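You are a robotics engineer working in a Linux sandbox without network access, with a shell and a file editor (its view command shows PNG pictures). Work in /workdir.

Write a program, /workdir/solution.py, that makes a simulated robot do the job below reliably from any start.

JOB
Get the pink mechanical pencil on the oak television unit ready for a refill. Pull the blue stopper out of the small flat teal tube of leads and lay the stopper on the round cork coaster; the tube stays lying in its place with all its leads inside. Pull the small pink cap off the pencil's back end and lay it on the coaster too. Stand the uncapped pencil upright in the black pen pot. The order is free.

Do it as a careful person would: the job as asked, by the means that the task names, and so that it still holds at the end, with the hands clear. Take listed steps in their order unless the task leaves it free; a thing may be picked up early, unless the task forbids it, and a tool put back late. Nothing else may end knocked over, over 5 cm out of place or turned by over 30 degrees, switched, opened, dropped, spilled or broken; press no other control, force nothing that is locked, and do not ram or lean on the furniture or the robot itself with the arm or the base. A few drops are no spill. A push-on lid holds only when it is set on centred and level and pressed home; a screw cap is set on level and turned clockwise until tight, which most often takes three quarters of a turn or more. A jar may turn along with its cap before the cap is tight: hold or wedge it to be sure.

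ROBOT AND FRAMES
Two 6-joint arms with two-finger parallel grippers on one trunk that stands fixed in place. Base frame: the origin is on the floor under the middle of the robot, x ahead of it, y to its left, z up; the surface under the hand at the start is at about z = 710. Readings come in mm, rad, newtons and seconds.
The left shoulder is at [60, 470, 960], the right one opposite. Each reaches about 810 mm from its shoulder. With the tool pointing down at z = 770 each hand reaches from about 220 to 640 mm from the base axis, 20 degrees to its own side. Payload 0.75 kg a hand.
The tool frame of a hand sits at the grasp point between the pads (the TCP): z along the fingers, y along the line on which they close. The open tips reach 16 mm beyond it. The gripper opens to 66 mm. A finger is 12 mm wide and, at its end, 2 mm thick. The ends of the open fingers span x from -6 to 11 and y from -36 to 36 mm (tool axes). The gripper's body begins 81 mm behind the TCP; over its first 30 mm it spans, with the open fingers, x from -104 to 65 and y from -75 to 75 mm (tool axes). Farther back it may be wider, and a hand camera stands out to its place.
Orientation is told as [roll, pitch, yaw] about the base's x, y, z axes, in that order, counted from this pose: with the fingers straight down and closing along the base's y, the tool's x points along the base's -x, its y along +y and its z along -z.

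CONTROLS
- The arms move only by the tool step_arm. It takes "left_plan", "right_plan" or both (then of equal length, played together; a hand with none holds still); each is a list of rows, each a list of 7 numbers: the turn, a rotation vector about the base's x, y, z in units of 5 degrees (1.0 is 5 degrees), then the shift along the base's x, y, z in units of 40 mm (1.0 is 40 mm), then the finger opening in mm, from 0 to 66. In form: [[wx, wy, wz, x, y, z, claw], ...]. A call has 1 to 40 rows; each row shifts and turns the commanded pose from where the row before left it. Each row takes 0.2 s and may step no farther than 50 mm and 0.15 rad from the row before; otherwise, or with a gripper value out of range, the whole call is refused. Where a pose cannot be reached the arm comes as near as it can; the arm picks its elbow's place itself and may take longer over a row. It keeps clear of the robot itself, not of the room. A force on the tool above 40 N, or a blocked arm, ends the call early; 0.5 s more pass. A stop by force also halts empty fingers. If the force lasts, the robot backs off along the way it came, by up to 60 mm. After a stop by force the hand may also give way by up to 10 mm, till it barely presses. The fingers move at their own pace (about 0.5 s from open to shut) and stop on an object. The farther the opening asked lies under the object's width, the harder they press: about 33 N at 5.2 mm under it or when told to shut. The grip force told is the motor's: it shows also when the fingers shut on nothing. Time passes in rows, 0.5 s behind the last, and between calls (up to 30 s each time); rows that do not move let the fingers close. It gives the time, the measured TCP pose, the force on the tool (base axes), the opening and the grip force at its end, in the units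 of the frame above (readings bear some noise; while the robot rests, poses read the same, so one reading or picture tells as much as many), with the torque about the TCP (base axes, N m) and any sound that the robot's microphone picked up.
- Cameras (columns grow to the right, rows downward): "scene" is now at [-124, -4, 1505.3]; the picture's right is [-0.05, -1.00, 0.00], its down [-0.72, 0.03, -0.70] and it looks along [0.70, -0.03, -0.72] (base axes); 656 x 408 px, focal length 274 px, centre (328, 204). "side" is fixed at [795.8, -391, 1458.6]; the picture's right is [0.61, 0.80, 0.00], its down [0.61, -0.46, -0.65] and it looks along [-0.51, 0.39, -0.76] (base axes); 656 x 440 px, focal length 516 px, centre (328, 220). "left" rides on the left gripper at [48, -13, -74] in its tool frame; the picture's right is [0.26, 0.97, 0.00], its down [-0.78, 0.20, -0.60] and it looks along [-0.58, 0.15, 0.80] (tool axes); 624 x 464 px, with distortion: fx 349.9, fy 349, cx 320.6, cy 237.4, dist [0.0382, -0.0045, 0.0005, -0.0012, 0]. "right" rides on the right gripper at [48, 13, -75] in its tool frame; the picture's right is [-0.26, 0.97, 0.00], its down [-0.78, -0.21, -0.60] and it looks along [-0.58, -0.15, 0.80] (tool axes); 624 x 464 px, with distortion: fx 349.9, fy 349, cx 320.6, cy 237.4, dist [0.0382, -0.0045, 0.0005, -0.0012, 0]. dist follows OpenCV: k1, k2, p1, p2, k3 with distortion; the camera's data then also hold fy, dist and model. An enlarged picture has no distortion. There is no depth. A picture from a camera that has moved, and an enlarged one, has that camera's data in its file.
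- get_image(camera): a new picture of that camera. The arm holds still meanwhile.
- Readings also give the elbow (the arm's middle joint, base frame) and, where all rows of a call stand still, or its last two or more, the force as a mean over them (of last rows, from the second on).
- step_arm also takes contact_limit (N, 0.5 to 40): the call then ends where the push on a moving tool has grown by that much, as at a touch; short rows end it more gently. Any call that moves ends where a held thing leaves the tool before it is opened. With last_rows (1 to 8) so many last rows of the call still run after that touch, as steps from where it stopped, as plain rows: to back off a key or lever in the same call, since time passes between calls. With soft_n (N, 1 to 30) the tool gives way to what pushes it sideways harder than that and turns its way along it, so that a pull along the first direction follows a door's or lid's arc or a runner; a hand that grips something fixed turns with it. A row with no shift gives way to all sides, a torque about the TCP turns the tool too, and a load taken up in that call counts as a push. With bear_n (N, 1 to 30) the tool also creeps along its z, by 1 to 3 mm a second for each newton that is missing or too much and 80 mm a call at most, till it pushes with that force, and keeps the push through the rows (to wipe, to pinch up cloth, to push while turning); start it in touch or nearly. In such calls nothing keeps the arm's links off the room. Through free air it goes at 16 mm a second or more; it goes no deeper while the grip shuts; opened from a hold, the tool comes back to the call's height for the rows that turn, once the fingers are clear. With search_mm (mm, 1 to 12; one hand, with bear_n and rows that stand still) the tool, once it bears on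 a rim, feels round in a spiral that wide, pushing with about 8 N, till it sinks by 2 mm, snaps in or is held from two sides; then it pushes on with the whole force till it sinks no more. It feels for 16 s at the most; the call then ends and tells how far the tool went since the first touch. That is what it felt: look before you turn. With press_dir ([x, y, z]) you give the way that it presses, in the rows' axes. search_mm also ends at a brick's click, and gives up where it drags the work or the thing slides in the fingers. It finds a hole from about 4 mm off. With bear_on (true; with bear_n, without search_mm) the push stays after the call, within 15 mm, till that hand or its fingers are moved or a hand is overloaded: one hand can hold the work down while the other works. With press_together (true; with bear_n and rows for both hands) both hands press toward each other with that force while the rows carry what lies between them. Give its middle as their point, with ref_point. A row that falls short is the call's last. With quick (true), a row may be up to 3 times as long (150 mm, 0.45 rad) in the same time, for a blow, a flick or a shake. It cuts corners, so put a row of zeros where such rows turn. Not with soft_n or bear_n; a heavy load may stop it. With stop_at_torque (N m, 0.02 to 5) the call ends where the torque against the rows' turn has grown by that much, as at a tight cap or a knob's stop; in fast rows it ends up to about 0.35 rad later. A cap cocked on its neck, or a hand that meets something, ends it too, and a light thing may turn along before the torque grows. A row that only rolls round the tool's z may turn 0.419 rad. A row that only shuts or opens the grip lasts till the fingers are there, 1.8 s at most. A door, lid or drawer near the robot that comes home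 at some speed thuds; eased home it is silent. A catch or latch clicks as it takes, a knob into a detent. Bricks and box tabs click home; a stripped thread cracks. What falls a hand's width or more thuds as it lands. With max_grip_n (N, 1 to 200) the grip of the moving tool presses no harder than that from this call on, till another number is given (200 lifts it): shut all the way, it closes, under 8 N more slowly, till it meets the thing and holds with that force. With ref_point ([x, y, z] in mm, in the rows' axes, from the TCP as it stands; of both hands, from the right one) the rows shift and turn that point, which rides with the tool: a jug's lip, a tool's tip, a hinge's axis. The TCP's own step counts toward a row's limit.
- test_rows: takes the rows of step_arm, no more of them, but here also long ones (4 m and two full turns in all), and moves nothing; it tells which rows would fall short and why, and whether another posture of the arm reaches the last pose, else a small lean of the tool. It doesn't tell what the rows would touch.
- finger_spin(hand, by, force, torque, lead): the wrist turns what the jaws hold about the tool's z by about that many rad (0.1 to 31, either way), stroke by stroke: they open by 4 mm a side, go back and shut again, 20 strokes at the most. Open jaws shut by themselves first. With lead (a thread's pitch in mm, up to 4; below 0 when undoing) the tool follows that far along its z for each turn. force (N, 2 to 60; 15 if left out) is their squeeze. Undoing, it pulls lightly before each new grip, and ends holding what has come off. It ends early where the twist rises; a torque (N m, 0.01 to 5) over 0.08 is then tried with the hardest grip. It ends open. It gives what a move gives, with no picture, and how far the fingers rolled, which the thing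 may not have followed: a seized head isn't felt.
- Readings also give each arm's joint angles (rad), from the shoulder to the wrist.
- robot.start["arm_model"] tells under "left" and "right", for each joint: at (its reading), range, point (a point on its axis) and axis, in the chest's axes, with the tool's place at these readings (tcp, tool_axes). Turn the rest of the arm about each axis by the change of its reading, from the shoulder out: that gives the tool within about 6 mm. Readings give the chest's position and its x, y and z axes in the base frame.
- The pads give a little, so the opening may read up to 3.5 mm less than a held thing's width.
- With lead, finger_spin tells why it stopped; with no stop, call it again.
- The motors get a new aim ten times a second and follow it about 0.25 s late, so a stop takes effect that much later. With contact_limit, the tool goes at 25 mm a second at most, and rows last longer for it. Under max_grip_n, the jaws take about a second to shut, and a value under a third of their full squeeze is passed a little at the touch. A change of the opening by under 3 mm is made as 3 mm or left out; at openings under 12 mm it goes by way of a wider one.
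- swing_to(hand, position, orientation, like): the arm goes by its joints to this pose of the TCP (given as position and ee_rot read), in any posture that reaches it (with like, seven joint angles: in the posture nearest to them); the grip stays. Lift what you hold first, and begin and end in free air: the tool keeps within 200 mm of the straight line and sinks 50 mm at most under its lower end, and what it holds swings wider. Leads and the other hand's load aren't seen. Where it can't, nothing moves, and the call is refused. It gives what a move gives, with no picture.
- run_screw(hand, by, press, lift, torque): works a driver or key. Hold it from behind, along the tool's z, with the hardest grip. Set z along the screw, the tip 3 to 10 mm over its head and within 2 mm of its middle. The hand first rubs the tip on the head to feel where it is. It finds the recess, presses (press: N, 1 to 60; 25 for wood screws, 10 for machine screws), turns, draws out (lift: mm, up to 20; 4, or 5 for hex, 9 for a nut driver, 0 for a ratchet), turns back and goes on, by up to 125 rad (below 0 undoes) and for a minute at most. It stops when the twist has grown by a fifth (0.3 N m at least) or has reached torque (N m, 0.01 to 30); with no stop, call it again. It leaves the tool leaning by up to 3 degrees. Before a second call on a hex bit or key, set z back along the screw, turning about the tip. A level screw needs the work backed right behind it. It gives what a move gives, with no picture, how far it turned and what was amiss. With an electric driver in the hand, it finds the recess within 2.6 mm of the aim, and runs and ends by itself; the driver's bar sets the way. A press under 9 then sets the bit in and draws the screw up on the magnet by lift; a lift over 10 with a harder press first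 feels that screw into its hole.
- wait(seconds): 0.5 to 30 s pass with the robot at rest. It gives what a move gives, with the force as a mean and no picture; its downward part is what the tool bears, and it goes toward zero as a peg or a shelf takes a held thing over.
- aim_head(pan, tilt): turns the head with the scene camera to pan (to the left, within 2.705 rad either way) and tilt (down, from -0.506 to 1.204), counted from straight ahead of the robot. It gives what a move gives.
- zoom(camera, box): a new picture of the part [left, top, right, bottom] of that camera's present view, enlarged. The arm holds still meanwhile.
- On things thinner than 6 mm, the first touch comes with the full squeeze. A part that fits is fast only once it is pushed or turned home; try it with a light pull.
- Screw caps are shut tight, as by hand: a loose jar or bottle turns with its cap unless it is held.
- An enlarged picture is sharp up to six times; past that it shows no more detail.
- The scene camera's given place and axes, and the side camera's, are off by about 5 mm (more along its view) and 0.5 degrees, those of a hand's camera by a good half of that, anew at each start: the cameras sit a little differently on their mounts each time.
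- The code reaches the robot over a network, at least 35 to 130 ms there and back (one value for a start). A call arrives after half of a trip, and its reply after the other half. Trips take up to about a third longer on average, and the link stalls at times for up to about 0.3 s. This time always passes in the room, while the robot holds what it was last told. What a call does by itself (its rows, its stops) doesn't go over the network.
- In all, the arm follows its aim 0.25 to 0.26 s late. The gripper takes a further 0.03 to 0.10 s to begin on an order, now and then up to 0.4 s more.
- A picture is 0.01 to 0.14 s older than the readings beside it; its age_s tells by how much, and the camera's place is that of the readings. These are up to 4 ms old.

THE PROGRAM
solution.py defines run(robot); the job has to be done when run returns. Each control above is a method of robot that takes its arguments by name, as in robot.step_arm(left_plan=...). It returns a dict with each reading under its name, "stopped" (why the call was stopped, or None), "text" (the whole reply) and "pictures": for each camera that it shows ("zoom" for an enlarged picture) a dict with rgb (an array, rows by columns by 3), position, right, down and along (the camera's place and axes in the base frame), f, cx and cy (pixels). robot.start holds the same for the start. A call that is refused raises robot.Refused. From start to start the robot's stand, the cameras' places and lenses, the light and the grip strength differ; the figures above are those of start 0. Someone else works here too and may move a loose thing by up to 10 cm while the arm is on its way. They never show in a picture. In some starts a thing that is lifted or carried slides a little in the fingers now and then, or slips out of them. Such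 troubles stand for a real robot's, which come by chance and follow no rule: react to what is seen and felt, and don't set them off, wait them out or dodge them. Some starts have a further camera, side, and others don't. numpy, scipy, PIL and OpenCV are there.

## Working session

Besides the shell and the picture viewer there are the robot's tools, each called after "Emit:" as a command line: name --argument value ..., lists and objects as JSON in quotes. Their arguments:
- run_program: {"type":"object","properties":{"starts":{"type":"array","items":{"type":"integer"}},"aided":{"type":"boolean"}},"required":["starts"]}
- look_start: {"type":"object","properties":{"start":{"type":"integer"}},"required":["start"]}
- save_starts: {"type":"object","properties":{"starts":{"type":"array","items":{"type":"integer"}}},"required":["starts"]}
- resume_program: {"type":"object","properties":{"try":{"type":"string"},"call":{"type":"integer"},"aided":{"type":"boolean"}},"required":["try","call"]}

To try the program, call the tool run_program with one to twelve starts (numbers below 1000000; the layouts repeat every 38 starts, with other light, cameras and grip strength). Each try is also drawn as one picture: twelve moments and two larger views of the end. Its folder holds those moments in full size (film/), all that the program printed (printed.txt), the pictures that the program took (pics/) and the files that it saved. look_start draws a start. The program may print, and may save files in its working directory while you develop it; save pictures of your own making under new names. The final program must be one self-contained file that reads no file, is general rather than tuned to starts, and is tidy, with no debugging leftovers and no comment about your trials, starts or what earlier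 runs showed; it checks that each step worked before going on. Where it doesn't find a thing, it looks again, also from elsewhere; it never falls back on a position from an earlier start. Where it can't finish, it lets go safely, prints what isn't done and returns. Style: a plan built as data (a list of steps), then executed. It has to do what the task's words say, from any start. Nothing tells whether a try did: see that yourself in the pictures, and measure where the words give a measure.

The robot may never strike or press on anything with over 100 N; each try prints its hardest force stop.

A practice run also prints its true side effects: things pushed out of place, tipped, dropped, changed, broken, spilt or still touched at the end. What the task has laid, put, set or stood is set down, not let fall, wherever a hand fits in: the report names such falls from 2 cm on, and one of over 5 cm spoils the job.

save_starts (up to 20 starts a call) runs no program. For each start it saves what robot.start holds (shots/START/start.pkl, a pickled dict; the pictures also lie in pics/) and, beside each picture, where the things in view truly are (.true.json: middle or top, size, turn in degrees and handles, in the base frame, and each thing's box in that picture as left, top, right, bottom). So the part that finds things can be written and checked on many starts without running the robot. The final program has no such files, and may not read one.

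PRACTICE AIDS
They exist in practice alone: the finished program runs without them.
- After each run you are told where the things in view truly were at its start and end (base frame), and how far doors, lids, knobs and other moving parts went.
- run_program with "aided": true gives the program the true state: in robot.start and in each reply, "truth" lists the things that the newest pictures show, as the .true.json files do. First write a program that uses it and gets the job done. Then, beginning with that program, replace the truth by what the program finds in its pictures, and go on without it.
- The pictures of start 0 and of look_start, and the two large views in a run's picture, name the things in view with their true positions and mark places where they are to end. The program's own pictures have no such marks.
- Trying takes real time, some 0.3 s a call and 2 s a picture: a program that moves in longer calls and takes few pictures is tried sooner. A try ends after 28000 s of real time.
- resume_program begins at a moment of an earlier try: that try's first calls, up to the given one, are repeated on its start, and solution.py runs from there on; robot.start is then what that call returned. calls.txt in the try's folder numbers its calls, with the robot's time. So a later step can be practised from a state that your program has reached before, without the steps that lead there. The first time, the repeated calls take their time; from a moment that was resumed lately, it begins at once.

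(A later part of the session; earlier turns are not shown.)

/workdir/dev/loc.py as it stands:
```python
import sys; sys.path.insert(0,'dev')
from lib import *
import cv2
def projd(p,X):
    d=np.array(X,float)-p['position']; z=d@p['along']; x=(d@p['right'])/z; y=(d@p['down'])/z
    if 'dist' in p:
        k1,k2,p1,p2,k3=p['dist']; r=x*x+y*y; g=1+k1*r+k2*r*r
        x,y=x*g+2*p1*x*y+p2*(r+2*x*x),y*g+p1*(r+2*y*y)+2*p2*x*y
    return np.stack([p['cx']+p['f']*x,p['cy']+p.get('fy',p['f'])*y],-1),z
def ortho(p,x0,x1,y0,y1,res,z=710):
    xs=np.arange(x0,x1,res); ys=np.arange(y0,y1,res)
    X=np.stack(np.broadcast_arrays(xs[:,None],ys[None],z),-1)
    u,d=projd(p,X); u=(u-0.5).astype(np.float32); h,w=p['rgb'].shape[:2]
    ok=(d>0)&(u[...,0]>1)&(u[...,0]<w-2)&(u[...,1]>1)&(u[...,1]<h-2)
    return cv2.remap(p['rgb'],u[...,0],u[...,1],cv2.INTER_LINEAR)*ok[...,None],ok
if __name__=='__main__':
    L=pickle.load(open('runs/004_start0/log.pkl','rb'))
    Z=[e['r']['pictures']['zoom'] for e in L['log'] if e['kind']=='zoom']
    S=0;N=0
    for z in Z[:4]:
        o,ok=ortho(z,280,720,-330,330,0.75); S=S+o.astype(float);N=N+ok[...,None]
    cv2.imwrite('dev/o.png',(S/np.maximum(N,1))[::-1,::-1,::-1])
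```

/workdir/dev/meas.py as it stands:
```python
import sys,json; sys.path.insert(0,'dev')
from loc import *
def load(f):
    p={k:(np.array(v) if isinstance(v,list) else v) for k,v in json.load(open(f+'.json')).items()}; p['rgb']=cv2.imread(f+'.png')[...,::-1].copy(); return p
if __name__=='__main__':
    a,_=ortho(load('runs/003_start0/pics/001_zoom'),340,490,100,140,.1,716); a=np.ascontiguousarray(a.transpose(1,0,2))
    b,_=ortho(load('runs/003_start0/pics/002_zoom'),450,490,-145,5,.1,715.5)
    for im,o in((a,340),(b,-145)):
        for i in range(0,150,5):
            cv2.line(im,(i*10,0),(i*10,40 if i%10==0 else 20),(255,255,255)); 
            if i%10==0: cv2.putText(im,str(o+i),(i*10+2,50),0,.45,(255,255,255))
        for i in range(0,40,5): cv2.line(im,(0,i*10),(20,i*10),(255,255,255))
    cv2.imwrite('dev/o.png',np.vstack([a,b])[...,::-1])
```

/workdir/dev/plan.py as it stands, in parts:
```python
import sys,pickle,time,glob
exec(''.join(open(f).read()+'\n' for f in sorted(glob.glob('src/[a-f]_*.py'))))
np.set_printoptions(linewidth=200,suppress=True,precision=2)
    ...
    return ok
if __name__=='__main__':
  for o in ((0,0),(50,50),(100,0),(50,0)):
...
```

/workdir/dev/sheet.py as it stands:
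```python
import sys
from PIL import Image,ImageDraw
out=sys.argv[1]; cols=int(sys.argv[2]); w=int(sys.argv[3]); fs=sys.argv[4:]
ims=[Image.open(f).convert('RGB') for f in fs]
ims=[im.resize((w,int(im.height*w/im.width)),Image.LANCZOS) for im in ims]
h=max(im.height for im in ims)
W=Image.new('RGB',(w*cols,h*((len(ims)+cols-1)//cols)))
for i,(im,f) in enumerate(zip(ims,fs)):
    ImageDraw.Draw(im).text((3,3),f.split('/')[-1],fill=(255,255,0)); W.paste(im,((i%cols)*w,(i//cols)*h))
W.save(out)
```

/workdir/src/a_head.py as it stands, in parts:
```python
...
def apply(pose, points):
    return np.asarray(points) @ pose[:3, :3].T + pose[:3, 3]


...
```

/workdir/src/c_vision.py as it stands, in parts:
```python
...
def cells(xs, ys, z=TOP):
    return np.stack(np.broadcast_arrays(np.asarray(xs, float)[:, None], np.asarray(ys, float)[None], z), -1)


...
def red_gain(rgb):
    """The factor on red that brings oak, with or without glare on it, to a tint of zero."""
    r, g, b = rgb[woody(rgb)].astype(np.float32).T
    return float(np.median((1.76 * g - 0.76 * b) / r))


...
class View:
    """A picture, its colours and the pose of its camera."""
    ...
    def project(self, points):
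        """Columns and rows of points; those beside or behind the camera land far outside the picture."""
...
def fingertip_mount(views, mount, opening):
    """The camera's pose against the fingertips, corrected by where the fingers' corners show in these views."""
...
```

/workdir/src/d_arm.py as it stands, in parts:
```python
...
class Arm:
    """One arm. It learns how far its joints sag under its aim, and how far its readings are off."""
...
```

```bash
cd /workdir; ls runs/009_start0; sed -n 1,110p runs/009_start0/trace.txt | cut -c1-210
```

```text
calls.txt
film
film.png
pics
printed.txt
solution.py
trace.txt
views.pkl
#1    l n10 F (299.2,380.4,1030.4,-180.0°) miss [-0.8  0.4  7.4] [-0.8 -0.4 -0. ]° sag [  9 -13 -14 -11  15  10] F [ 1 -2  4] o 66.0 t3
#2    l n4 F (296.9,380.9,933.3,-180.0°) miss [-3.1  0.9 -1.7] [ 0.1  0.9 -0. ]° sag [ 12 -10 -10 -15  24  14] F [ 7 -3  1] o 66.0 t5
#3    r n7 F (299.7,-381.6,1090.6,179.9°) miss [-0.3 -1.6  3.3] [ 0.5 -0.1 -0.1]° sag [-11  -4  -7   7   7  -8] F [-2 -2 -2] o 66.0 t8
#4    r n6 F (296.8,-380.1,932.3,-179.7°) miss [-3.2 -0.1 -2.7] [-0.2  0.5  0.3]° sag [-7 -4  2  7  7 -9] F [ 1  2 -2] o 66.0 t10
#8 SURVEY coaster(571.0,53.0,710.0,0.0°) pen pot(601.0,-146.0,710.0,0.0°) lead tube(431.8,123.2,710.0,-179.4°) stopper(394.0,122.8,710.0,-179.4°) pencil(481.7,-61.6,710.0,-89.8°) pencil cap(482.0,-131.1,710.0,-
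#8 TRUTH lead tube[415.0, 120.0, 713.0] y-90 t90 mechanical pencil[470.0, -61.0, 716.0] y0 t90 pen pot[590.0, -150.0, 759.0] y-90 t0 lead tube cap[380.0, 120.0, 713.0] y-90 t90 pencil cap[469.0, -133.0, 715.0] 
#9    l n11 F (377.6,109.6,922.6,-179.9°) miss [ -2.4  -0.4 -10.5] [ 0.8 -0.4  0.1]° sag [ 1 -2 14  0 -1 -2] F [ 2  0 -1] o 66.0 t16
#10    l n2 F (379.8,108.1,879.9,179.9°) miss [-0.2 -1.9 -0.1] [-0.4 -0.1 -0.1]° sag [ 0 -3 15 -3 -8  0] F [ 4 -6  1] o 66.0 t18
#11 align cc 0.96
#11 learn l [ 9.7 -3.   1.2] [-1.5 -0.9  2.4]° sd [0.1 0.3 0.3]
#11 CAL left [ 15.1   0.9 -10.9  -6.  -20.9 -25.1] [-0.1 -1.1 -1.5] [ 38.6 -13.3 -88.9]
#12    l n2 F (389.5,105.3,930.9,-177.8°) miss [ 0.   0.2 -4.1] [ 0.3  0.2 -0.1]° sag [  0   5  17  -3 -11   2] F [ 3 -3 -1] o 66.0 t20
#13    l n11 F (302.6,380.1,947.6,179.9°) miss [ 2.6  0.1 12.6] [-0.9 -0.8 -0.1]° sag [ 11 -16  -9 -14  18  19] F [ 2 -2  0] o 66.0 t24
#14    l n1 F (298.8,382.1,932.8,-180.0°) miss [-1.2  2.1 -2.2] [0.4 0.5 0. ]° sag [ 15 -13  -4 -10  19  21] F [ 2  0 -3] o 66.0 t25
#15    r n11 F (376.5,-110.0,924.1,179.9°) miss [-3.5  0.  -8.7] [-0.6  0.  -0.1]° sag [  2   0  25   0 -12   3] F [-5 -6 -5] o 66.0 t29
#16    r n2 F (381.0,-109.2,882.2,179.9°) miss [1.  0.8 2.2] [ 0.2  0.1 -0.1]° sag [-1  1 17  4 -6  1] F [-4 -4 -2] o 66.0 t30
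#17 align cc 0.95
#17 learn r [8.  7.4 2.1] [ 4.3  1.5 -3.7]° sd [0.2 0.3 0.2]
#17 CAL right [-26.2   0.5 -13.5  70.7 -23.7  16.2] [ 1.4  0.1 -1.7] [ 43.2  11.5 -89.3]
#18    r n2 F (390.2,-101.5,931.7,176.5°) miss [ 1.3  0.3 -3.3] [-0.3 -0.2  0.3]° sag [  0   8  15  -1 -10  -2] F [ 0  1 -3] o 66.0 t33
#19    r n11 F (301.0,-378.8,944.7,-180.0°) miss [1.  1.2 9.7] [ 0.9 -1.   0. ]° sag [ -4 -16   3   8   4 -10] F [0 1 2] o 66.0 t36
#20    r n1 F (300.0,-381.2,932.9,180.0°) miss [ 0.  -1.2 -2.1] [-0.3  0.7 -0. ]° sag [ -9  -5   1   9   8 -15] F [ 6  2 -1] o 66.0 t38
#20 TAKE left lead tube (431.8,123.2,710.0,-179.4°) x12 f0 l12 [-72. 116.  98. -14. 120. -62.]
#21    l n11 F (417.6,120.5,923.1,-178.6°) miss [ -2.2  -2.6 -10.3] [ 0.9 -0.1  0.6]° sag [ 4 -3 13  0 -2  2] F [-12  12  -4] o 66.0 t45
#22    l n4 F (417.6,122.9,819.4,-179.4°) miss [-2.1 -0.2 -2.1] [-0.1  0.2 -0.1]° sag [ 3 -4 23 -4 -9  3] F [-5  5 -2] o 66.0 t47
#24 claw l [30.] -> 30.0 0.0 (417.9,123.1,819.5,-179.4°)
#25    l n3 F (418.6,123.3,790.2,-179.6°) miss [-0.4  0.2 -0.5] [-0.1 -0.1 -0.2]° sag [  2  -6  29  -3 -15   7] F [-2  2  0] o 30.0 t50
#26    l n2 F (419.1,123.6,773.8,-179.2°) miss [-0.7  0.6  2.2] [ 0.  -0.   0.1]° sag [  2 -14  35  -3 -15   4] F [-13  12   0] o 30.0 t52
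#27 align cc 0.95
#27 learn l [ 0.8 -0.6  0.8] [ 0.1  0.1 -0. ]° sd [0.1 0.2 0.2]
#27 locate 0.68 (431.2,122.8,710.0,179.9°) moved (0.6,0.4,0.0,-0.7°)
#27 line_up l lead tube 60.0 [-0.6 -0.2  3. ] [-0.1 -0.   0.8]°
#28    l n3 F (419.8,123.7,745.2,-179.5°) miss [ 0.3  0.8 -2.3] [0.2 0.2 0.2]° sag [  3  -6  30  -2 -11   2] F [-12  10   0] o 30.0 t54
#29    l n2 F (420.7,122.0,730.4,179.8°) miss [ 1.5 -0.9  0.9] [-0.5 -0.2 -0. ]° sag [  6  -8  30  -7 -17   7] F [10 -9 -2] o 30.0 t56
#30 align cc 0.88
#30 learn l [-0.5  0.8 -0.6] [ 0.1 -0.   0.1]° sd [0.2 0.3 0.5]
#30 locate 0.75 (431.3,123.0,710.0,179.9°) moved (-0.1,-0.2,0.0,-0.0°)
#30 line_up l lead tube 18 [-0.9  0.4  0.5] [0.4 0.1 0. ]°
#31    l n2 F (417.7,123.1,716.7,179.8°) miss [-1.6  0.1  0.1] [ 0.1 -0.1 -0.2]° sag [  2 -13  39  -4 -21   6] F [ 0  0 -2] o 30.0 t58
#32    l n1 F (418.1,122.0,716.0,-179.9°) miss [-1.1 -1.  -0.5] [0.1 0.3 0.1]° sag [  0  -9  33  -6 -15   2] F [ 3 -2  0] o 30.0 t59
#33    l n1 F (419.0,124.1,713.4,179.9°) miss [-0.2  1.  -3.2] [-0.1 -0.  -0. ]° sag [  2  -6  39  -7 -25   6] F [ 12 -11  -4] o 30.0 t61
#34    l n1 F (420.0,123.7,716.5,-180.0°) miss [ 0.7  0.6 -0.1] [0.2 0.  0. ]° sag [  3  -3  34  -5 -21   5] F [ 12 -10  -3] o 30.0 t62
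#35    l n1 c (419.5,123.4,714.9,179.8°) miss [0.2 0.4 3.3] [ 0.   0.1 -0.1]° sag [  3  -3  34  -5 -21   5] F [-13  11   0] o 30.0 t64
#36 align cc 0.54
#36 TROUBLE the left hand can't find its place over the top
#37    l n8 F (419.8,121.6,934.3,-180.0°) miss [ 0.3 -1.9 -0.7] [0.2 0.4 0.1]° sag [ 1 11 13 -8 -7 -1] F [-5  4 -5] o 30.0 t67
#38    l n11 F (302.0,379.7,947.6,179.6°) miss [ 2.  -0.3 12.6] [-0.9 -1.3 -0.4]° sag [  9 -17  -7 -16  15  17] F [ 1 -1  1] o 30.0 t71
#39    l n1 F (299.9,381.7,932.8,-179.7°) miss [-0.1  1.7 -2.2] [0.4 0.7 0.3]° sag [ 13  -7  -8 -13  19  15] F [ 2 -2 -2] o 30.0 t72
#43 SURVEY coaster(571.0,53.0,710.0,0.0°) pen pot(601.0,-146.0,710.0,0.0°) lead tube(431.8,123.2,710.0,-179.4°) stopper(394.0,122.8,710.0,-179.4°) pencil(481.8,-61.5,710.0,-89.8°) pencil cap(482.0,-131.0,710.0,
#43 TRUTH lead tube[415.0, 120.0, 713.0] y-90 t90 mechanical pencil[470.0, -61.0, 716.0] y0 t90 pen pot[590.0, -150.0, 759.0] y-90 t0 lead tube cap[380.0, 120.0, 713.0] y-90 t90 pencil cap[469.0, -133.0, 715.0]
#43 TAKE left lead tube (431.8,123.2,710.0,-179.4°) x12 f0 l12 [-72. 116.  99. -14. 119. -62.]
#44    l n11 F (418.6,121.2,922.2,-178.9°) miss [ -1.2  -1.9 -10.5] [ 0.8 -0.3  0.4]° sag [ 4  1 12 -1 -6  2] F [ 12 -10   4] o 30.0 t82
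#45    l n4 F (417.3,123.4,821.8,-179.4°) miss [-2.5  0.3  0.2] [-0.2  0.2  0.1]° sag [  3  -7  27  -6 -13   2] F [-6  3 -1] o 30.0 t84
#47 claw l [30.] -> 30.0 0.1 (417.4,123.5,822.0,-179.4°)
#48    l n3 F (417.6,124.1,797.0,-179.4°) miss [-1.   0.8  0.3] [ 0.2  0.1 -0. ]° sag [  2  -9  31  -5 -11   2] F [-11  10  -2] o 30.0 t86
#49    l n3 F (419.5,123.1,771.0,-179.5°) miss [-0.3 -0.  -0.6] [-0.   0.1 -0. ]° sag [  2  -8  30  -6 -11   3] F [0 0 0] o 30.0 t89
#50 align cc 0.94
#50 learn l [ 0.6 -0.5  0.1] [-0.  -0.2 -0.1]° sd [0.1 0.2 0.2]
#50 locate 0.69 (431.2,122.9,710.0,-180.0°) moved (0.6,0.4,0.0,-0.5°)
#50 line_up l lead tube 60.0 [-0.9  0.2 -0.5] [0.1 0.1 0.4]°
#51    l n3 F (419.6,123.9,745.6,-179.9°) miss [ 0.   1.1 -0.6] [ 0.1 -0.1 -0.2]° sag [  3  -9  34  -4 -13   6] F [-1  0  0] o 30.0 t91
#52    l n2 F (419.7,121.7,729.9,-179.9°) miss [ 0.6 -1.1  0.4] [-0.3 -0.2  0.1]° sag [  3 -10  35  -7 -19   6] F [-3  1 -1] o 30.0 t93
#53 align cc 0.87
#53 learn l [-0.6  0.5 -0.2] [0.  0.1 0.1]° sd [0.2 0.4 0.5]
#53 locate 0.74 (431.3,123.1,710.0,179.9°) moved (-0.1,-0.2,0.0,-0.2°)
#53 line_up l lead tube 18 [0.1 1.  0.2] [0.3 0.  0.3]°
#54    l n2 F (418.5,123.9,717.6,179.8°) miss [-0.7  0.8  1. ] [ 0.2  0.1 -0.1]° sag [  3 -14  38  -6 -15   7] F [-13  12   2] o 30.0 t95
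#55    l n1 F (419.1,123.1,715.5,179.9°) miss [-0.2 -0.1 -1.1] [-0.1 -0.1  0. ]° sag [  3 -13  42  -6 -21   7] F [-10   7   1] o 30.0 t96
#56    l n1 F (419.2,123.0,716.7,179.9°) miss [-0.1 -0.1  0.1] [ 0.   0.1 -0. ]° sag [  3 -12  39  -6 -18   7] F [-5  4  1] o 30.0 t98
#57    l n1 c (420.0,122.7,711.6,179.8°) miss [ 0.7 -0.4  0. ] [-0.1 -0.2 -0.1]° sag [  3 -12  39  -6 -18   7] F [-6  6  0] o 30.0 t99
#58 align cc 0.57
#58 learn l [-0.1  0.6  0.6] [-3.8  0.2 -0.2]° sd [0.4 0.7 1.2]
#58 locate 0.75 (431.4,121.9,710.0,-179.8°) moved (-0.1,1.2,0.0,0.3°)
#58 line_up l lead tube 0 [-0.7  0.1 -0.2] [0.5 0.1 0.1]°
#59 claw l [18. 14. 10.  0.  0.] -> 10.9 33.0 (420.2,121.9,711.6,-179.4°)
#59 SET left lead tube (431.8,123.2,710.0,-139.4°) [ -69.  109.  113.  -24.  101. -121.]
#60    l n2 F (419.2,122.2,724.6,-179.1°) miss [-0.9  0.3 -5.4] [0.2 0.3 0.2]° sag [  2   0  35  -8 -20   4] F [10 -9 -4] o 10.9 t103
#61    l n3 F (420.9,121.6,727.0,-172.5°) miss [1.1 0.6 1.5] [ 0.1 -0.3 -0. ]° sag [  3  -4  38  -3 -22   3] F [ 9 -8 -3] o 10.9 t105
#62    l n3 F (419.8,119.4,726.4,-166.2°) miss [-0.6 -0.5  0. ] [ 0.1 -0.1 -0.3]° sag [  0  -5  39   0 -23   4] F [ 13 -11  -5] o 10.9 t107
#63    l n3 F (420.4,118.8,727.4,-158.9°) miss [-0.6  0.   0.1] [0.2 0.3 0.3]° sag [  0  -4  36  -1 -17  -3] F [-4  3 -2] o 10.9 t108
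#64    l n3 F (421.1,118.1,727.7,-153.0°) miss [-0.4  0.4 -0.5] [ 0.2 -0.  -0.3]° sag [ -2  -3  36   4 -16  -1] F [-2  3 -4] o 10.9 t110
#65    l n3 F (424.0,115.4,729.0,-145.7°) miss [ 1.9 -1.2 -0.1] [-0.2 -0.4  0.4]° sag [ -2  -2  34   5 -24  -8] F [ 9 -7 -4] o 10.9 t112
#66    l n3 F (421.9,115.0,730.7,-139.6°) miss [-0.8 -0.4  0.7] [ 0.1  0.1 -0.2]° sag [ -4  -3  33   7 -20  -8] F [ 4 -3 -4] o 10.9 t114
#68    l n2 F (423.2,114.8,721.8,-139.5°) miss [ 0.5 -0.6  3.3] [-0.  -0.2 -0. ]° sag [ -5 -10  33   9 -17 -10] F [-2  1  0] o 10.9 t116
#69    l n1 F (423.7,115.4,719.3,-139.8°) miss [1.  0.  0.8] [-0.1 -0.3 -0.3]° sag [ -5 -12  34  11 -20  -4] F [ 0  0 -1] o 10.9 t117
#70    l n2 c (422.3,115.1,711.7,-139.3°) miss [-0.4 -0.3  0.2] [-0.1  0.1  0.1]° sag [ -5 -12  34  11 -20  -4] F [0 0 0] o 10.9 t119
#71 claw l [10.9 14.4 17.9 22.9 27.9] -> 28.4 0.1 (422.1,115.2,711.9,-139.3°)
#72    l n5 F (420.5,116.6,732.9,-138.9°) miss [-1.6  1.4 -4. ] [0.4 0.6 0.2]° sag [ -4  -3  32  10 -15  -8] F [ 5 -5 -3] o 28.4 t124
#73    l n8 F (421.6,114.9,936.2,-139.3°) miss [ 1.1 -1.7  1.2] [ 0.   0.  -0.4]° sag [-5  7 12 10 -3 -5] F [-5  4 -4] o 28.4 t127
#74    l n11 F (302.1,378.5,946.6,-179.8°) miss [ 2.1 -1.5 11.6] [-1.7 -0.9  0.1]° sag [ 11 -18  -7 -14  16  17] F [ 2 -2  1] o 28.4 t130
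#75    l n1 F (299.1,381.2,933.2,-179.9°) miss [-0.9  1.2 -1.8] [0.2 0.6 0.1]° sag [ 14 -12  -6 -13  20  19] F [ 1  0 -2] o 28.4 t132
#79 SURVEY coaster(571.0,53.0,710.0,0.0°) pen pot(601.0,-146.0,710.0,0.0°) lead tube(431.3,123.8,710.0,-140.5°) stopper(402.1,99.7,710.0,-140.5°) pencil(481.8,-61.7,710.0,-89.8°) pencil cap(482.0,-131.2,710.0,-
#79 TRUTH lead tube[415.0, 118.0, 713.0] y-50 t90 mechanical pencil[470.0, -61.0, 716.0] y0 t90 pen pot[590.0, -150.0, 759.0] y-90 t0 lead tube cap[389.0, 96.0, 713.0] y-50 t90 pencil cap[469.0, -133.0, 715.0] 
#79 TAKE left lead tube (431.3,123.8,710.0,-140.5°) x-24 f0 l28 [-53. 121.  95. -47. 124. -95.]
#80    l n11 F (446.0,137.0,920.5,-139.0°) miss [ -3.8  -2.1 -12.6] [ 1.9 -0.   0.7]° sag [-2 -8 21 11 -8 -3] F [-8  6 -1] o 28.4 t139
#81    l n4 F (448.5,139.3,823.1,-140.1°) miss [-1.3  0.3  0.3] [-0.2  0.   0.4]° sag [ -1 -16  38   5 -19  -3] F [ 2 -1  0] o 28.4 t141
#83 claw l [30.] -> 28.4 0.1 (448.6,139.3,823.1,-140.1°)
#84    l n3 F (449.6,139.9,797.1,-140.2°) miss [ 0.4  0.7 -0.9] [ 0.2 -0.   0. ]° sag [  0 -14  37   8 -18  -4] F [-4  2  1] o 28.4 t144
#85    l n3 F (450.4,138.7,773.0,-140.5°) miss [ 0.6 -0.4  0.2] [-0.3 -0.1  0.2]° sag [  1 -15  39   4 -23  -1] F [-6  4  0] o 28.4 t145
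#86 align cc 0.90
#86 learn l [0.1 0.6 0.1] [ 0.4  0.2 -0.7]° sd [0.2 0.4 0.3]
#86 locate 0.65 (429.9,122.6,710.0,-141.4°) moved (1.9,0.0,0.0,-1.0°)
#86 line_up l lead tube 60.0 [-2.6 -0.4  0.3] [-0.1  0.   0.5]°
#87    l n3 F (449.0,139.8,746.1,-141.2°) miss [-0.3  1.5 -1.7] [ 0.1  0.1 -0.1]° sag [  3 -13  42   4 -24   3] F [ 3 -1  0] o 28.4 t148
#88    l n2 F (448.1,135.8,731.9,-141.6°) miss [-0.5 -1.7  1.1] [-0.2 -0.2 -0. ]° sag [  0 -17  45   2 -28   3] F [ 9 -4  0] o 28.4 t149
#89 align cc 0.83
#89 learn l [0.2 0.4 0.1] [-0.1  0.   0.1]° sd [0.3 0.5 0.5]
#89 locate 0.49 (427.7,121.3,710.0,-142.7°) moved (2.4,-0.4,0.0,-1.3°)
#89 line_up l lead tube 18 [-1.2  0.8  1.2] [0.2 0.1 1.3]°
#90    l n2 F (445.5,137.3,716.5,-142.7°) miss [-1.3  1.4 -1.4] [ 0.4  0.4 -0.3]° sag [  0 -12  40   7 -18   1] F [-9  6  1] o 28.4 t151
```

View /workdir/runs/009_start0/film.png

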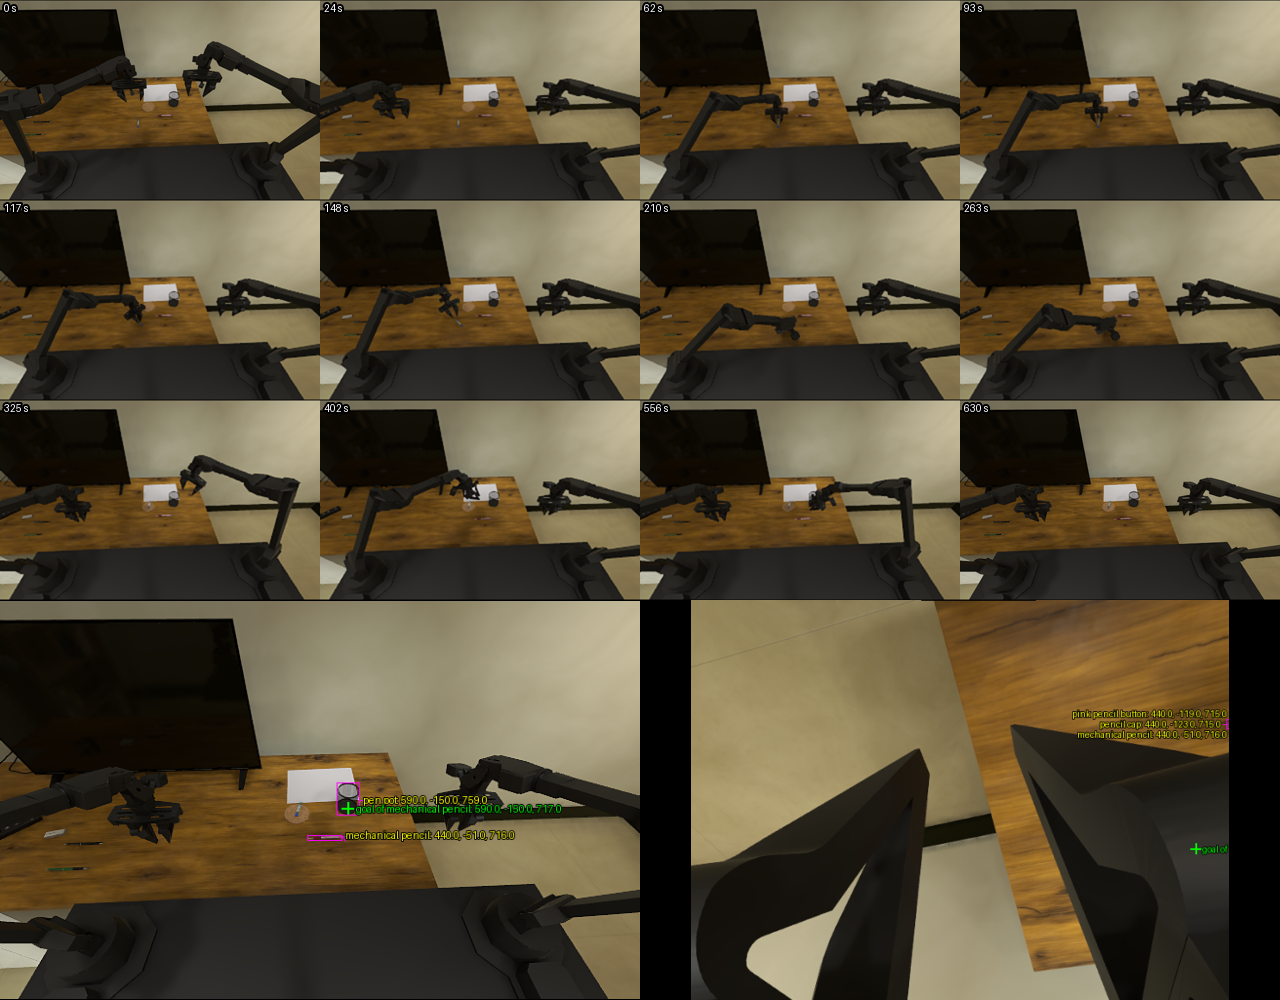

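```bash
cd /workdir; ls runs/009_start0/pics | grep -v json | sed -n 1,40p | tr '\n' ' '; P=runs/009_start0/pics; python3 dev/sheet.py dev/s.png 3 520 $P/011_left.png $P/027_left.png $P/030_left.png $P/036_left.png $P/086_left.png $P/089_left.png; grep -n "align\|locate\|line_up\|TAKE\|TROUBLE\|real" runs/009_start0/trace.txt | sed -n 30,75p | cut -c1-150; tail -1 runs/009_start0/trace.txt
```

```text
000_left.png 000_right.png 000_scene.png 000_side.png 007_zoom.png 008_zoom.png 009_zoom.png 010_zoom.png 014_left.png 022_right.png 030_zoom.png 035_left.png 039_left.png 046_left.png 051_zoom.png 052_zoom.png 053_zoom.png 054_zoom.png 058_zoom.png 063_left.png 067_left.png 073_left.png 084_zoom.png 096_zoom.png 097_zoom.png 098_zoom.png 099_zoom.png 103_zoom.png 107_left.png 111_left.png 118_left.png 126_left.png 130_left.png 135_zoom.png 136_zoom.png 137_zoom.png 138_zoom.png 143_zoom.png 148_left.png 151_left.png 117:#95 locate 0.48 (429.0,122.2,710.0,-139.8°) moved (-1.5,0.1,0.0,2.9°)
118:#95 line_up l lead tube 0 [0.7 4.4 7.1] [ 0.6  0.3 -3. ]°
125:#102 align cc 0.79
127:#102 locate 0.42 (429.2,122.2,710.0,-144.3°) moved (-0.1,0.2,0.0,-4.5°)
128:#102 line_up l lead tube 0 [ 0.2 -1.   1.1] [0.3 0.1 4.5]°
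132:#106 align cc 0.27
133:#106 TROUBLE the left hand can't find its place over the top
139:#113 TAKE left stopper (402.2,99.7,710.0,-140.3°) x0 f180 l34 [-109.  117.  110.   67.  114.  104.]
146:#121 align cc 0.95
148:#121 locate 0.87 (402.0,99.5,710.0,-140.7°) moved (0.3,-0.0,0.0,-0.4°)
149:#121 line_up l stopper 60.0 [ 1.2 -2.3 -0.2] [-0.1 -0.3 -0.1]°
152:#124 align cc 0.87
154:#124 locate 0.85 (402.0,99.1,710.0,-139.2°) moved (0.3,0.3,0.0,1.5°)
155:#124 line_up l stopper 18 [ 0.1  1.8 -2.2] [ 0.4 -0.1 -1.8]°
160:#129 align cc 0.62
162:#129 locate 0.96 (400.5,97.4,710.0,-141.0°) moved (2.2,0.4,0.0,-1.8°)
163:#129 line_up l stopper 0 [0.5 0.  5.7] [-0.3 -0.6  1. ]°
168:#134 align cc 0.84
170:#134 locate 0.92 (401.8,99.4,710.0,-140.3°) moved (-2.2,-0.7,0.0,0.7°)
171:#134 line_up l stopper 0 [0.2 2.4 2.8] [ 0.8  0.  -0.4]°
177:#140 align cc 0.84
179:#140 locate 0.89 (402.3,99.3,710.0,-139.4°) moved (-0.4,0.4,0.0,0.9°)
180:#140 line_up l stopper 0 [0.2 0.4 1.9] [ 0.3  0.  -0.6]°
183:#143 align cc 0.62
185:#143 locate 0.97 (400.8,97.9,710.0,-141.5°) moved (2.0,0.1,0.0,-2.1°)
186:#143 line_up l stopper 0 [0.6 2.3 7.1] [ 0.2 -1.   1.6]°
187:#143 TROUBLE the fingers can't be lined up on the stopper
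193:#150 TAKE left stopper (402.1,99.7,710.0,-140.5°) x0 f180 l34 [-109.  119.  109.   69.  115.  101.]
200:#158 align cc 0.94
202:#158 locate 0.91 (401.7,99.7,710.0,-140.5°) moved (0.3,-0.2,0.0,0.0°)
203:#158 line_up l stopper 60.0 [-3.9 -0.8 -4.1] [0.3 1.1 0.4]°
206:#161 align cc 0.88
208:#161 locate 0.87 (402.1,99.5,710.0,-141.0°) moved (-0.1,0.4,0.0,-0.5°)
209:#161 line_up l stopper 18 [ 0.7 -0.5  0.5] [ 0.  -0.1  0.5]°
212:#164 align cc 0.83
214:#164 locate 0.86 (402.3,99.5,710.0,-142.2°) moved (-0.2,0.1,0.0,-1.2°)
215:#164 line_up l stopper 0 [ 0.6 -1.   0.9] [-0.1  0.2  1.2]°
242:#192 TROUBLE no hand can bring the lead tube there
245:#196 TROUBLE no hand can bring the lead tube there
248:#200 TROUBLE no hand can bring the lead tube there
251:#204 TAKE right pencil (481.8,-61.5,710.0,-89.7°) x-25 f180 l12 [ 77. 130.  69.  11. 106. 221.]
258:#212 align cc 0.94
260:#212 locate 0.78 (481.8,-62.0,710.0,-90.0°) moved (0.5,-0.0,0.0,-0.3°)
261:#212 line_up r pencil 60.0 [-1.4  1.   3.8] [-0.5  0.1 -0. ]°
264:#215 align cc 0.87
266:#215 locate 0.73 (481.8,-62.3,710.0,-90.0°) moved (0.3,0.1,0.0,0.0°)
#405 real 1095 s, cpu 72Traceback (most recent call last):
  File "/workdir/dev/sheet.py", line 4, in <module>
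    ims=[Image.open(f).convert('RGB') for f in fs]
         ~~~~~~~~~~^^^
    fp = builtins.open(filename, "rb")
FileNotFoundError: [Errno 2] No such file or directory: 'runs/009_start0/pics/011_left.png'
```

View /workdir/dev/s.png

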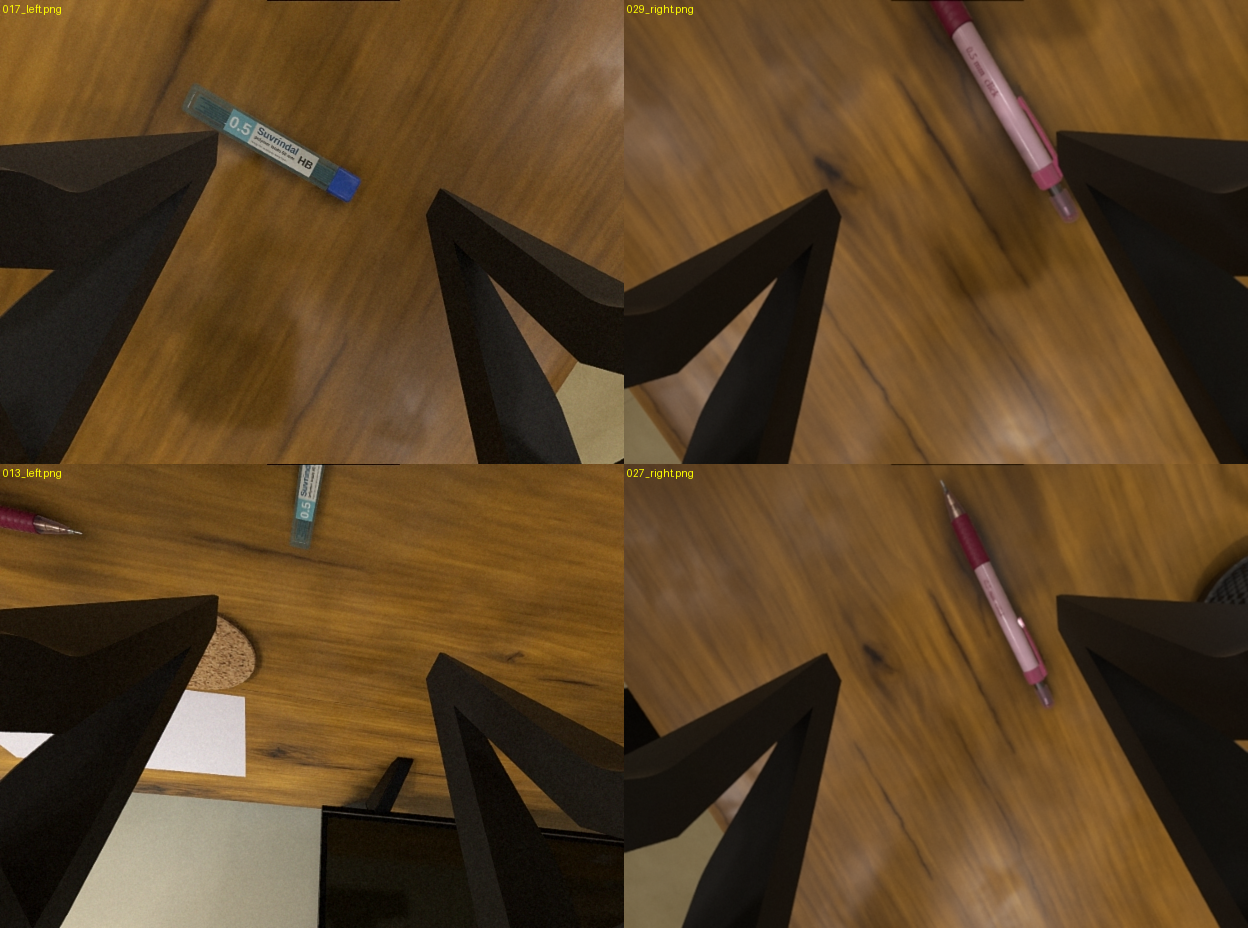

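```bash
cd /workdir; cat > dev/vw.py <<'E'
import sys,pickle,glob
exec(''.join(open(f).read()+'\n' for f in sorted(glob.glob('src/[a-f]_*.py'))))
np.set_printoptions(linewidth=200,suppress=True,precision=1)
def paint(v):
    L=v.layers; o=np.zeros(L['blue'].shape+(3,),np.float32)
    o+=(L['oak'][...,None]*[90,70,40]).astype(np.float32)
    for k,c in dict(blue=(0,0,255),red=(255,0,0),pink=(255,150,255),teal=(0,200,160),white=(255,255,255),cork=(255,220,0)).items(): o+=np.clip(L[k],0,1)[...,None]*np.float32(c)
    return np.clip(o,0,255).astype(np.uint8)
def mk(e):
    v=View(e['picture'],e.get('gain') or red_gain(e['picture']['rgb'])); v.pose=e['pose'].copy(); return v
def outline(im,v,parts,pose,col=(0,255,0),k=1,o=(0,0)):
    for c,x in parts:
        p=(np.column_stack(v.project(apply(pose,x)))-o+.5)*k-.5
        cv2.polylines(im,[(cv2.convexHull(p.astype(np.float32))*16).astype(np.int32)],True,col,1,cv2.LINE_AA,4)
def sheet(ims,cols,out='dev/s.png'):
    h=max(i.shape[0] for i in ims); w=max(i.shape[1] for i in ims); W=np.zeros((h*-(-len(ims)//cols),w*cols,3),np.uint8)
    for n,i in enumerate(ims): W[n//cols*h:n//cols*h+i.shape[0],n%cols*w:n%cols*w+i.shape[1]]=i
    cv2.imwrite(out,W[...,::-1])
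def label(im,t): cv2.putText(im,t,(3,12),0,.4,(255,255,0),1); return im
if __name__=='__main__':
    V=pickle.load(open(glob.glob('runs/%s/views.pkl'%sys.argv[1])[0],'rb')); ims=[]; k=float(sys.argv[3])
    for a in sys.argv[4:]:
        e=[e for e in V if e['n']==int(a.rstrip('p')) and e['kind']=='hand'][0]; v=mk(e)
        im=cv2.resize(paint(v) if a.endswith('p') else e['picture']['rgb'],None,fx=k,fy=k,interpolation=cv2.INTER_AREA)
        outline(im,v,e['parts'],e['found'][0],k=k); ims.append(label(im,a))
    sheet(ims,int(sys.argv[2]))
E
python3 dev/vw.py 009_start0 3 0.75 27 30 58 86 89 102 89p 124 129; sed -n 110,133p runs/009_start0/trace.txt | cut -c1-170
```

```text
#90    l n2 F (445.5,137.3,716.5,-142.7°) miss [-1.3  1.4 -1.4] [ 0.4  0.4 -0.3]° sag [  0 -12  40   7 -18   1] F [-9  6  1] o 28.4 t151
#91    l n1 F (446.6,135.6,714.2,-142.4°) miss [-0.2 -0.3 -3.6] [-0.1 -0.1  0.4]° sag [  0  -7  44   3 -30   2] F [ 9 -6 -4] o 28.4 t153
#92    l n1 F (445.9,135.9,717.0,-142.5°) miss [-0.9  0.  -0.8] [0.1 0.4 0. ]° sag [  0  -3  40   1 -24   0] F [ 5 -2 -6] o 28.4 t154
#93    l n1 F (446.3,136.3,718.1,-142.7°) miss [-0.5  0.4  0.3] [ 0.  0. -0.]° sag [  0  -5  44   1 -24   1] F [ 9 -4 -5] o 28.4 t156
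#94    l n1 c (449.4,134.4,720.1,-143.0°) miss [ 2.6 -1.5  7.3] [-0.2 -0.5 -0.1]° sag [  0  -5  44   1 -24   1] F [0 1 1] o 28.4 t157
#95 align cc 0.82
#95 learn l [ 0.2 -0.6 -0.3] [-0.1 -0.1 -0. ]° sd [0.3 0.6 0.6]
#95 locate 0.48 (429.0,122.2,710.0,-139.8°) moved (-1.5,0.1,0.0,2.9°)
#95 line_up l lead tube 0 [0.7 4.4 7.1] [ 0.6  0.3 -3. ]°
#96    l n2 F (447.0,137.1,719.1,-139.6°) miss [-0.3 -0.6  1.2] [ 0.3  0.1 -0. ]° sag [ -2  -5  40   5 -19  -6] F [-12   6  -1] o 28.4 t159
#97    l n1 F (449.0,137.3,719.0,-140.3°) miss [ 1.7 -0.5  1.1] [-0.3 -0.4 -0.3]° sag [ -1  -7  36   5 -20   0] F [ 7 -4 -2] o 28.4 t161
#98    l n1 F (445.6,139.1,717.3,-139.6°) miss [-1.7  1.4 -0.6] [ 0.2  0.3 -0. ]° sag [ -1  -8  42   6 -18   0] F [-12   7   0] o 28.4 t162
#99    l n1 F (449.3,137.1,719.2,-139.9°) miss [ 2.  -0.7  1.3] [-0.  -0.4  0. ]° sag [ -1  -8  37   9 -18  -2] F [ 5 -3 -2] o 28.4 t164
#100    l n1 F (447.9,137.1,718.4,-139.7°) miss [ 0.6 -0.6  0.5] [-0.1 -0.2  0.1]° sag [ -1 -10  37   7 -21  -2] F [-2  1 -1] o 28.4 t165
#101    l n1 c (448.1,137.2,713.8,-140.0°) miss [ 0.8 -0.6  0.9] [-0.2 -0.3 -0. ]° sag [ -1 -10  37   7 -21  -2] F [ 0 -2 -1] o 28.4 t167
#102 align cc 0.79
#102 learn l [-0.2 -0.5  0.1] [ 0.3  0.2 -0. ]° sd [0.3 0.6 0.7]
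#102 locate 0.42 (429.2,122.2,710.0,-144.3°) moved (-0.1,0.2,0.0,-4.5°)
#102 line_up l lead tube 0 [ 0.2 -1.   1.1] [0.3 0.1 4.5]°
#103    l n2 F (447.9,137.1,718.3,-144.4°) miss [-0.7  1.   0.5] [-0.2  0.2 -0.1]° sag [  1 -12  43   3 -20   4] F [-4  3 -1] o 28.4 t169
#104    l n1 F (448.6,136.3,718.8,-144.1°) miss [-0.   0.2  1. ] [0.1 0.1 0.1]° sag [  1 -14  43   4 -17   0] F [-8  5  0] o 28.4 t170
#105    l n1 c (450.0,135.5,713.6,-144.3°) miss [ 1.3 -0.7  0.8] [-0.2 -0.4  0.2]° sag [  1 -14  43   4 -17   0] F [ 5 -2  1] o 28.7 t171
#106 align cc 0.27
#106 TROUBLE the left hand can't find its place over the top
```

View /workdir/dev/s.png

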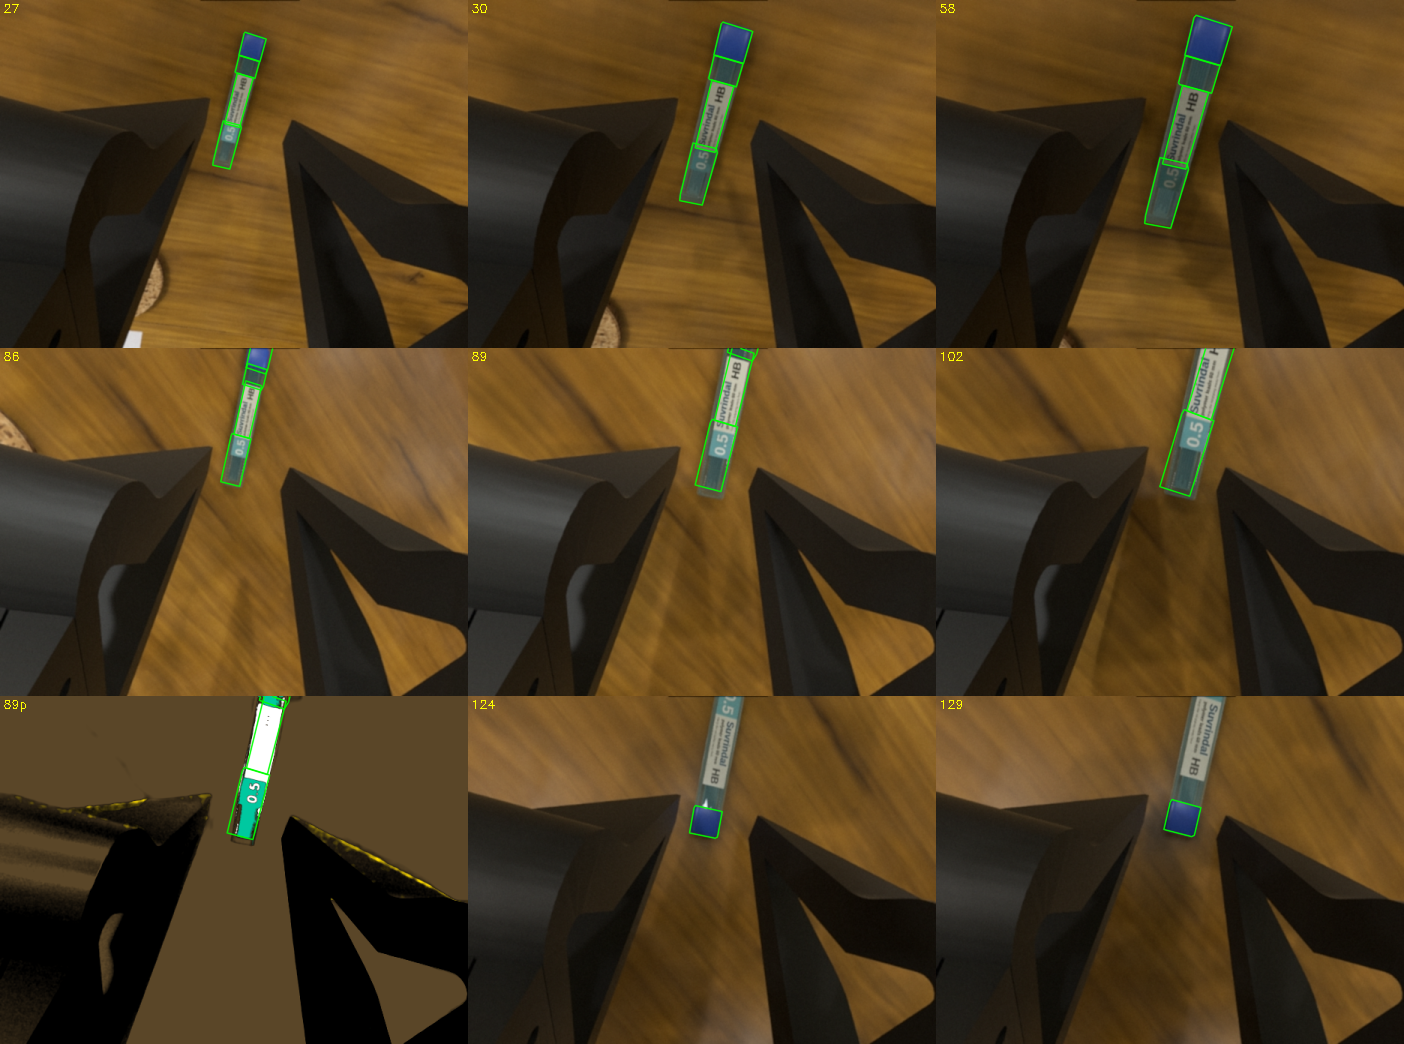

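```bash
cd /workdir; cat > /tmp/a.py <<'E'
exec(open('dev/vw.py').read().split("if __name__")[0])
V=pickle.load(open('runs/009_start0/views.pkl','rb')); ims=[]
def ortho(v,pose,im,z=6,x=(-45,55),y=10,k=7):
    P=apply(pose,cells(np.arange(*x,1/k),np.arange(-y,y,1/k),z)); u,w=v.project(P)
    return np.ascontiguousarray(cv2.remap(im,u,w,cv2.INTER_LINEAR).transpose(1,0,2))
for n in (27,30,58,86):
    e=[e for e in V if e['n']==n and e['kind']=='hand'][0]; v=mk(e)
    for im in (np.clip(e['picture']['rgb']*1.6,0,255).astype(np.uint8),paint(v)):
        o=ortho(v,e['found'][0],im)
        for x in range(-40,51,10): cv2.line(o,((x+45)*7,0),((x+45)*7,8),(255,255,0))
        ims.append(o)
for e in [e for e in V if e['kind']=='scene'][:1]:
    v=mk(e)
    for im in (np.clip(e['picture']['rgb']*1.6,0,255).astype(np.uint8),paint(v)): ims.append(ortho(v,e['poses']['lead tube'],im))
exec(open('dev/meas.py').read())
import json
from PIL import Image
for f,side in (('014_left','left'),('022_right','right')):
    rgb=np.array(Image.open(f'runs/009_start0/pics/{f}.png').convert('RGB')); S=pickle.load(open('shots/0/start.pkl','rb'))
    class R: start=S
    a=Arm(R,side,dict(S)); p=dict(S['pictures'][side]); p2=dict(p,rgb=rgb); vs=[View(p,1.),View(p2,1.)]
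    m=fingertip_mount(vs,a.mount,66); print(a.mount[:3,3],m[:3,3]); v=vs[1]; v.pose=m
    im=cv2.resize(rgb,None,fx=2,fy=2)
    for s in (-1,1):
        for x in (4.8,-5):
            u,w=v.project((x,s*33,0)); cv2.circle(im,(int(u*2+.5),int(w*2+.5)),3,(0,255,0),1)
    ims.append(np.ascontiguousarray(im[220:500,350 if side=='left' else 330:][:,:700]))
sheet(ims[:10],2,'/tmp/1.png'); sheet(ims[10:],2,'/tmp/2.png'); cv2.imwrite('dev/s.png',np.vstack([cv2.imread('/tmp/1.png'),cv2.imread('/tmp/2.png')]))
E
python3 /tmp/a.py
```

```text
[ 45.1 -12.9 -91.3] [ 38.6 -13.3 -88.9]
[ 44.4  12.4 -90.7] [ 43.2  11.5 -89.3]
```

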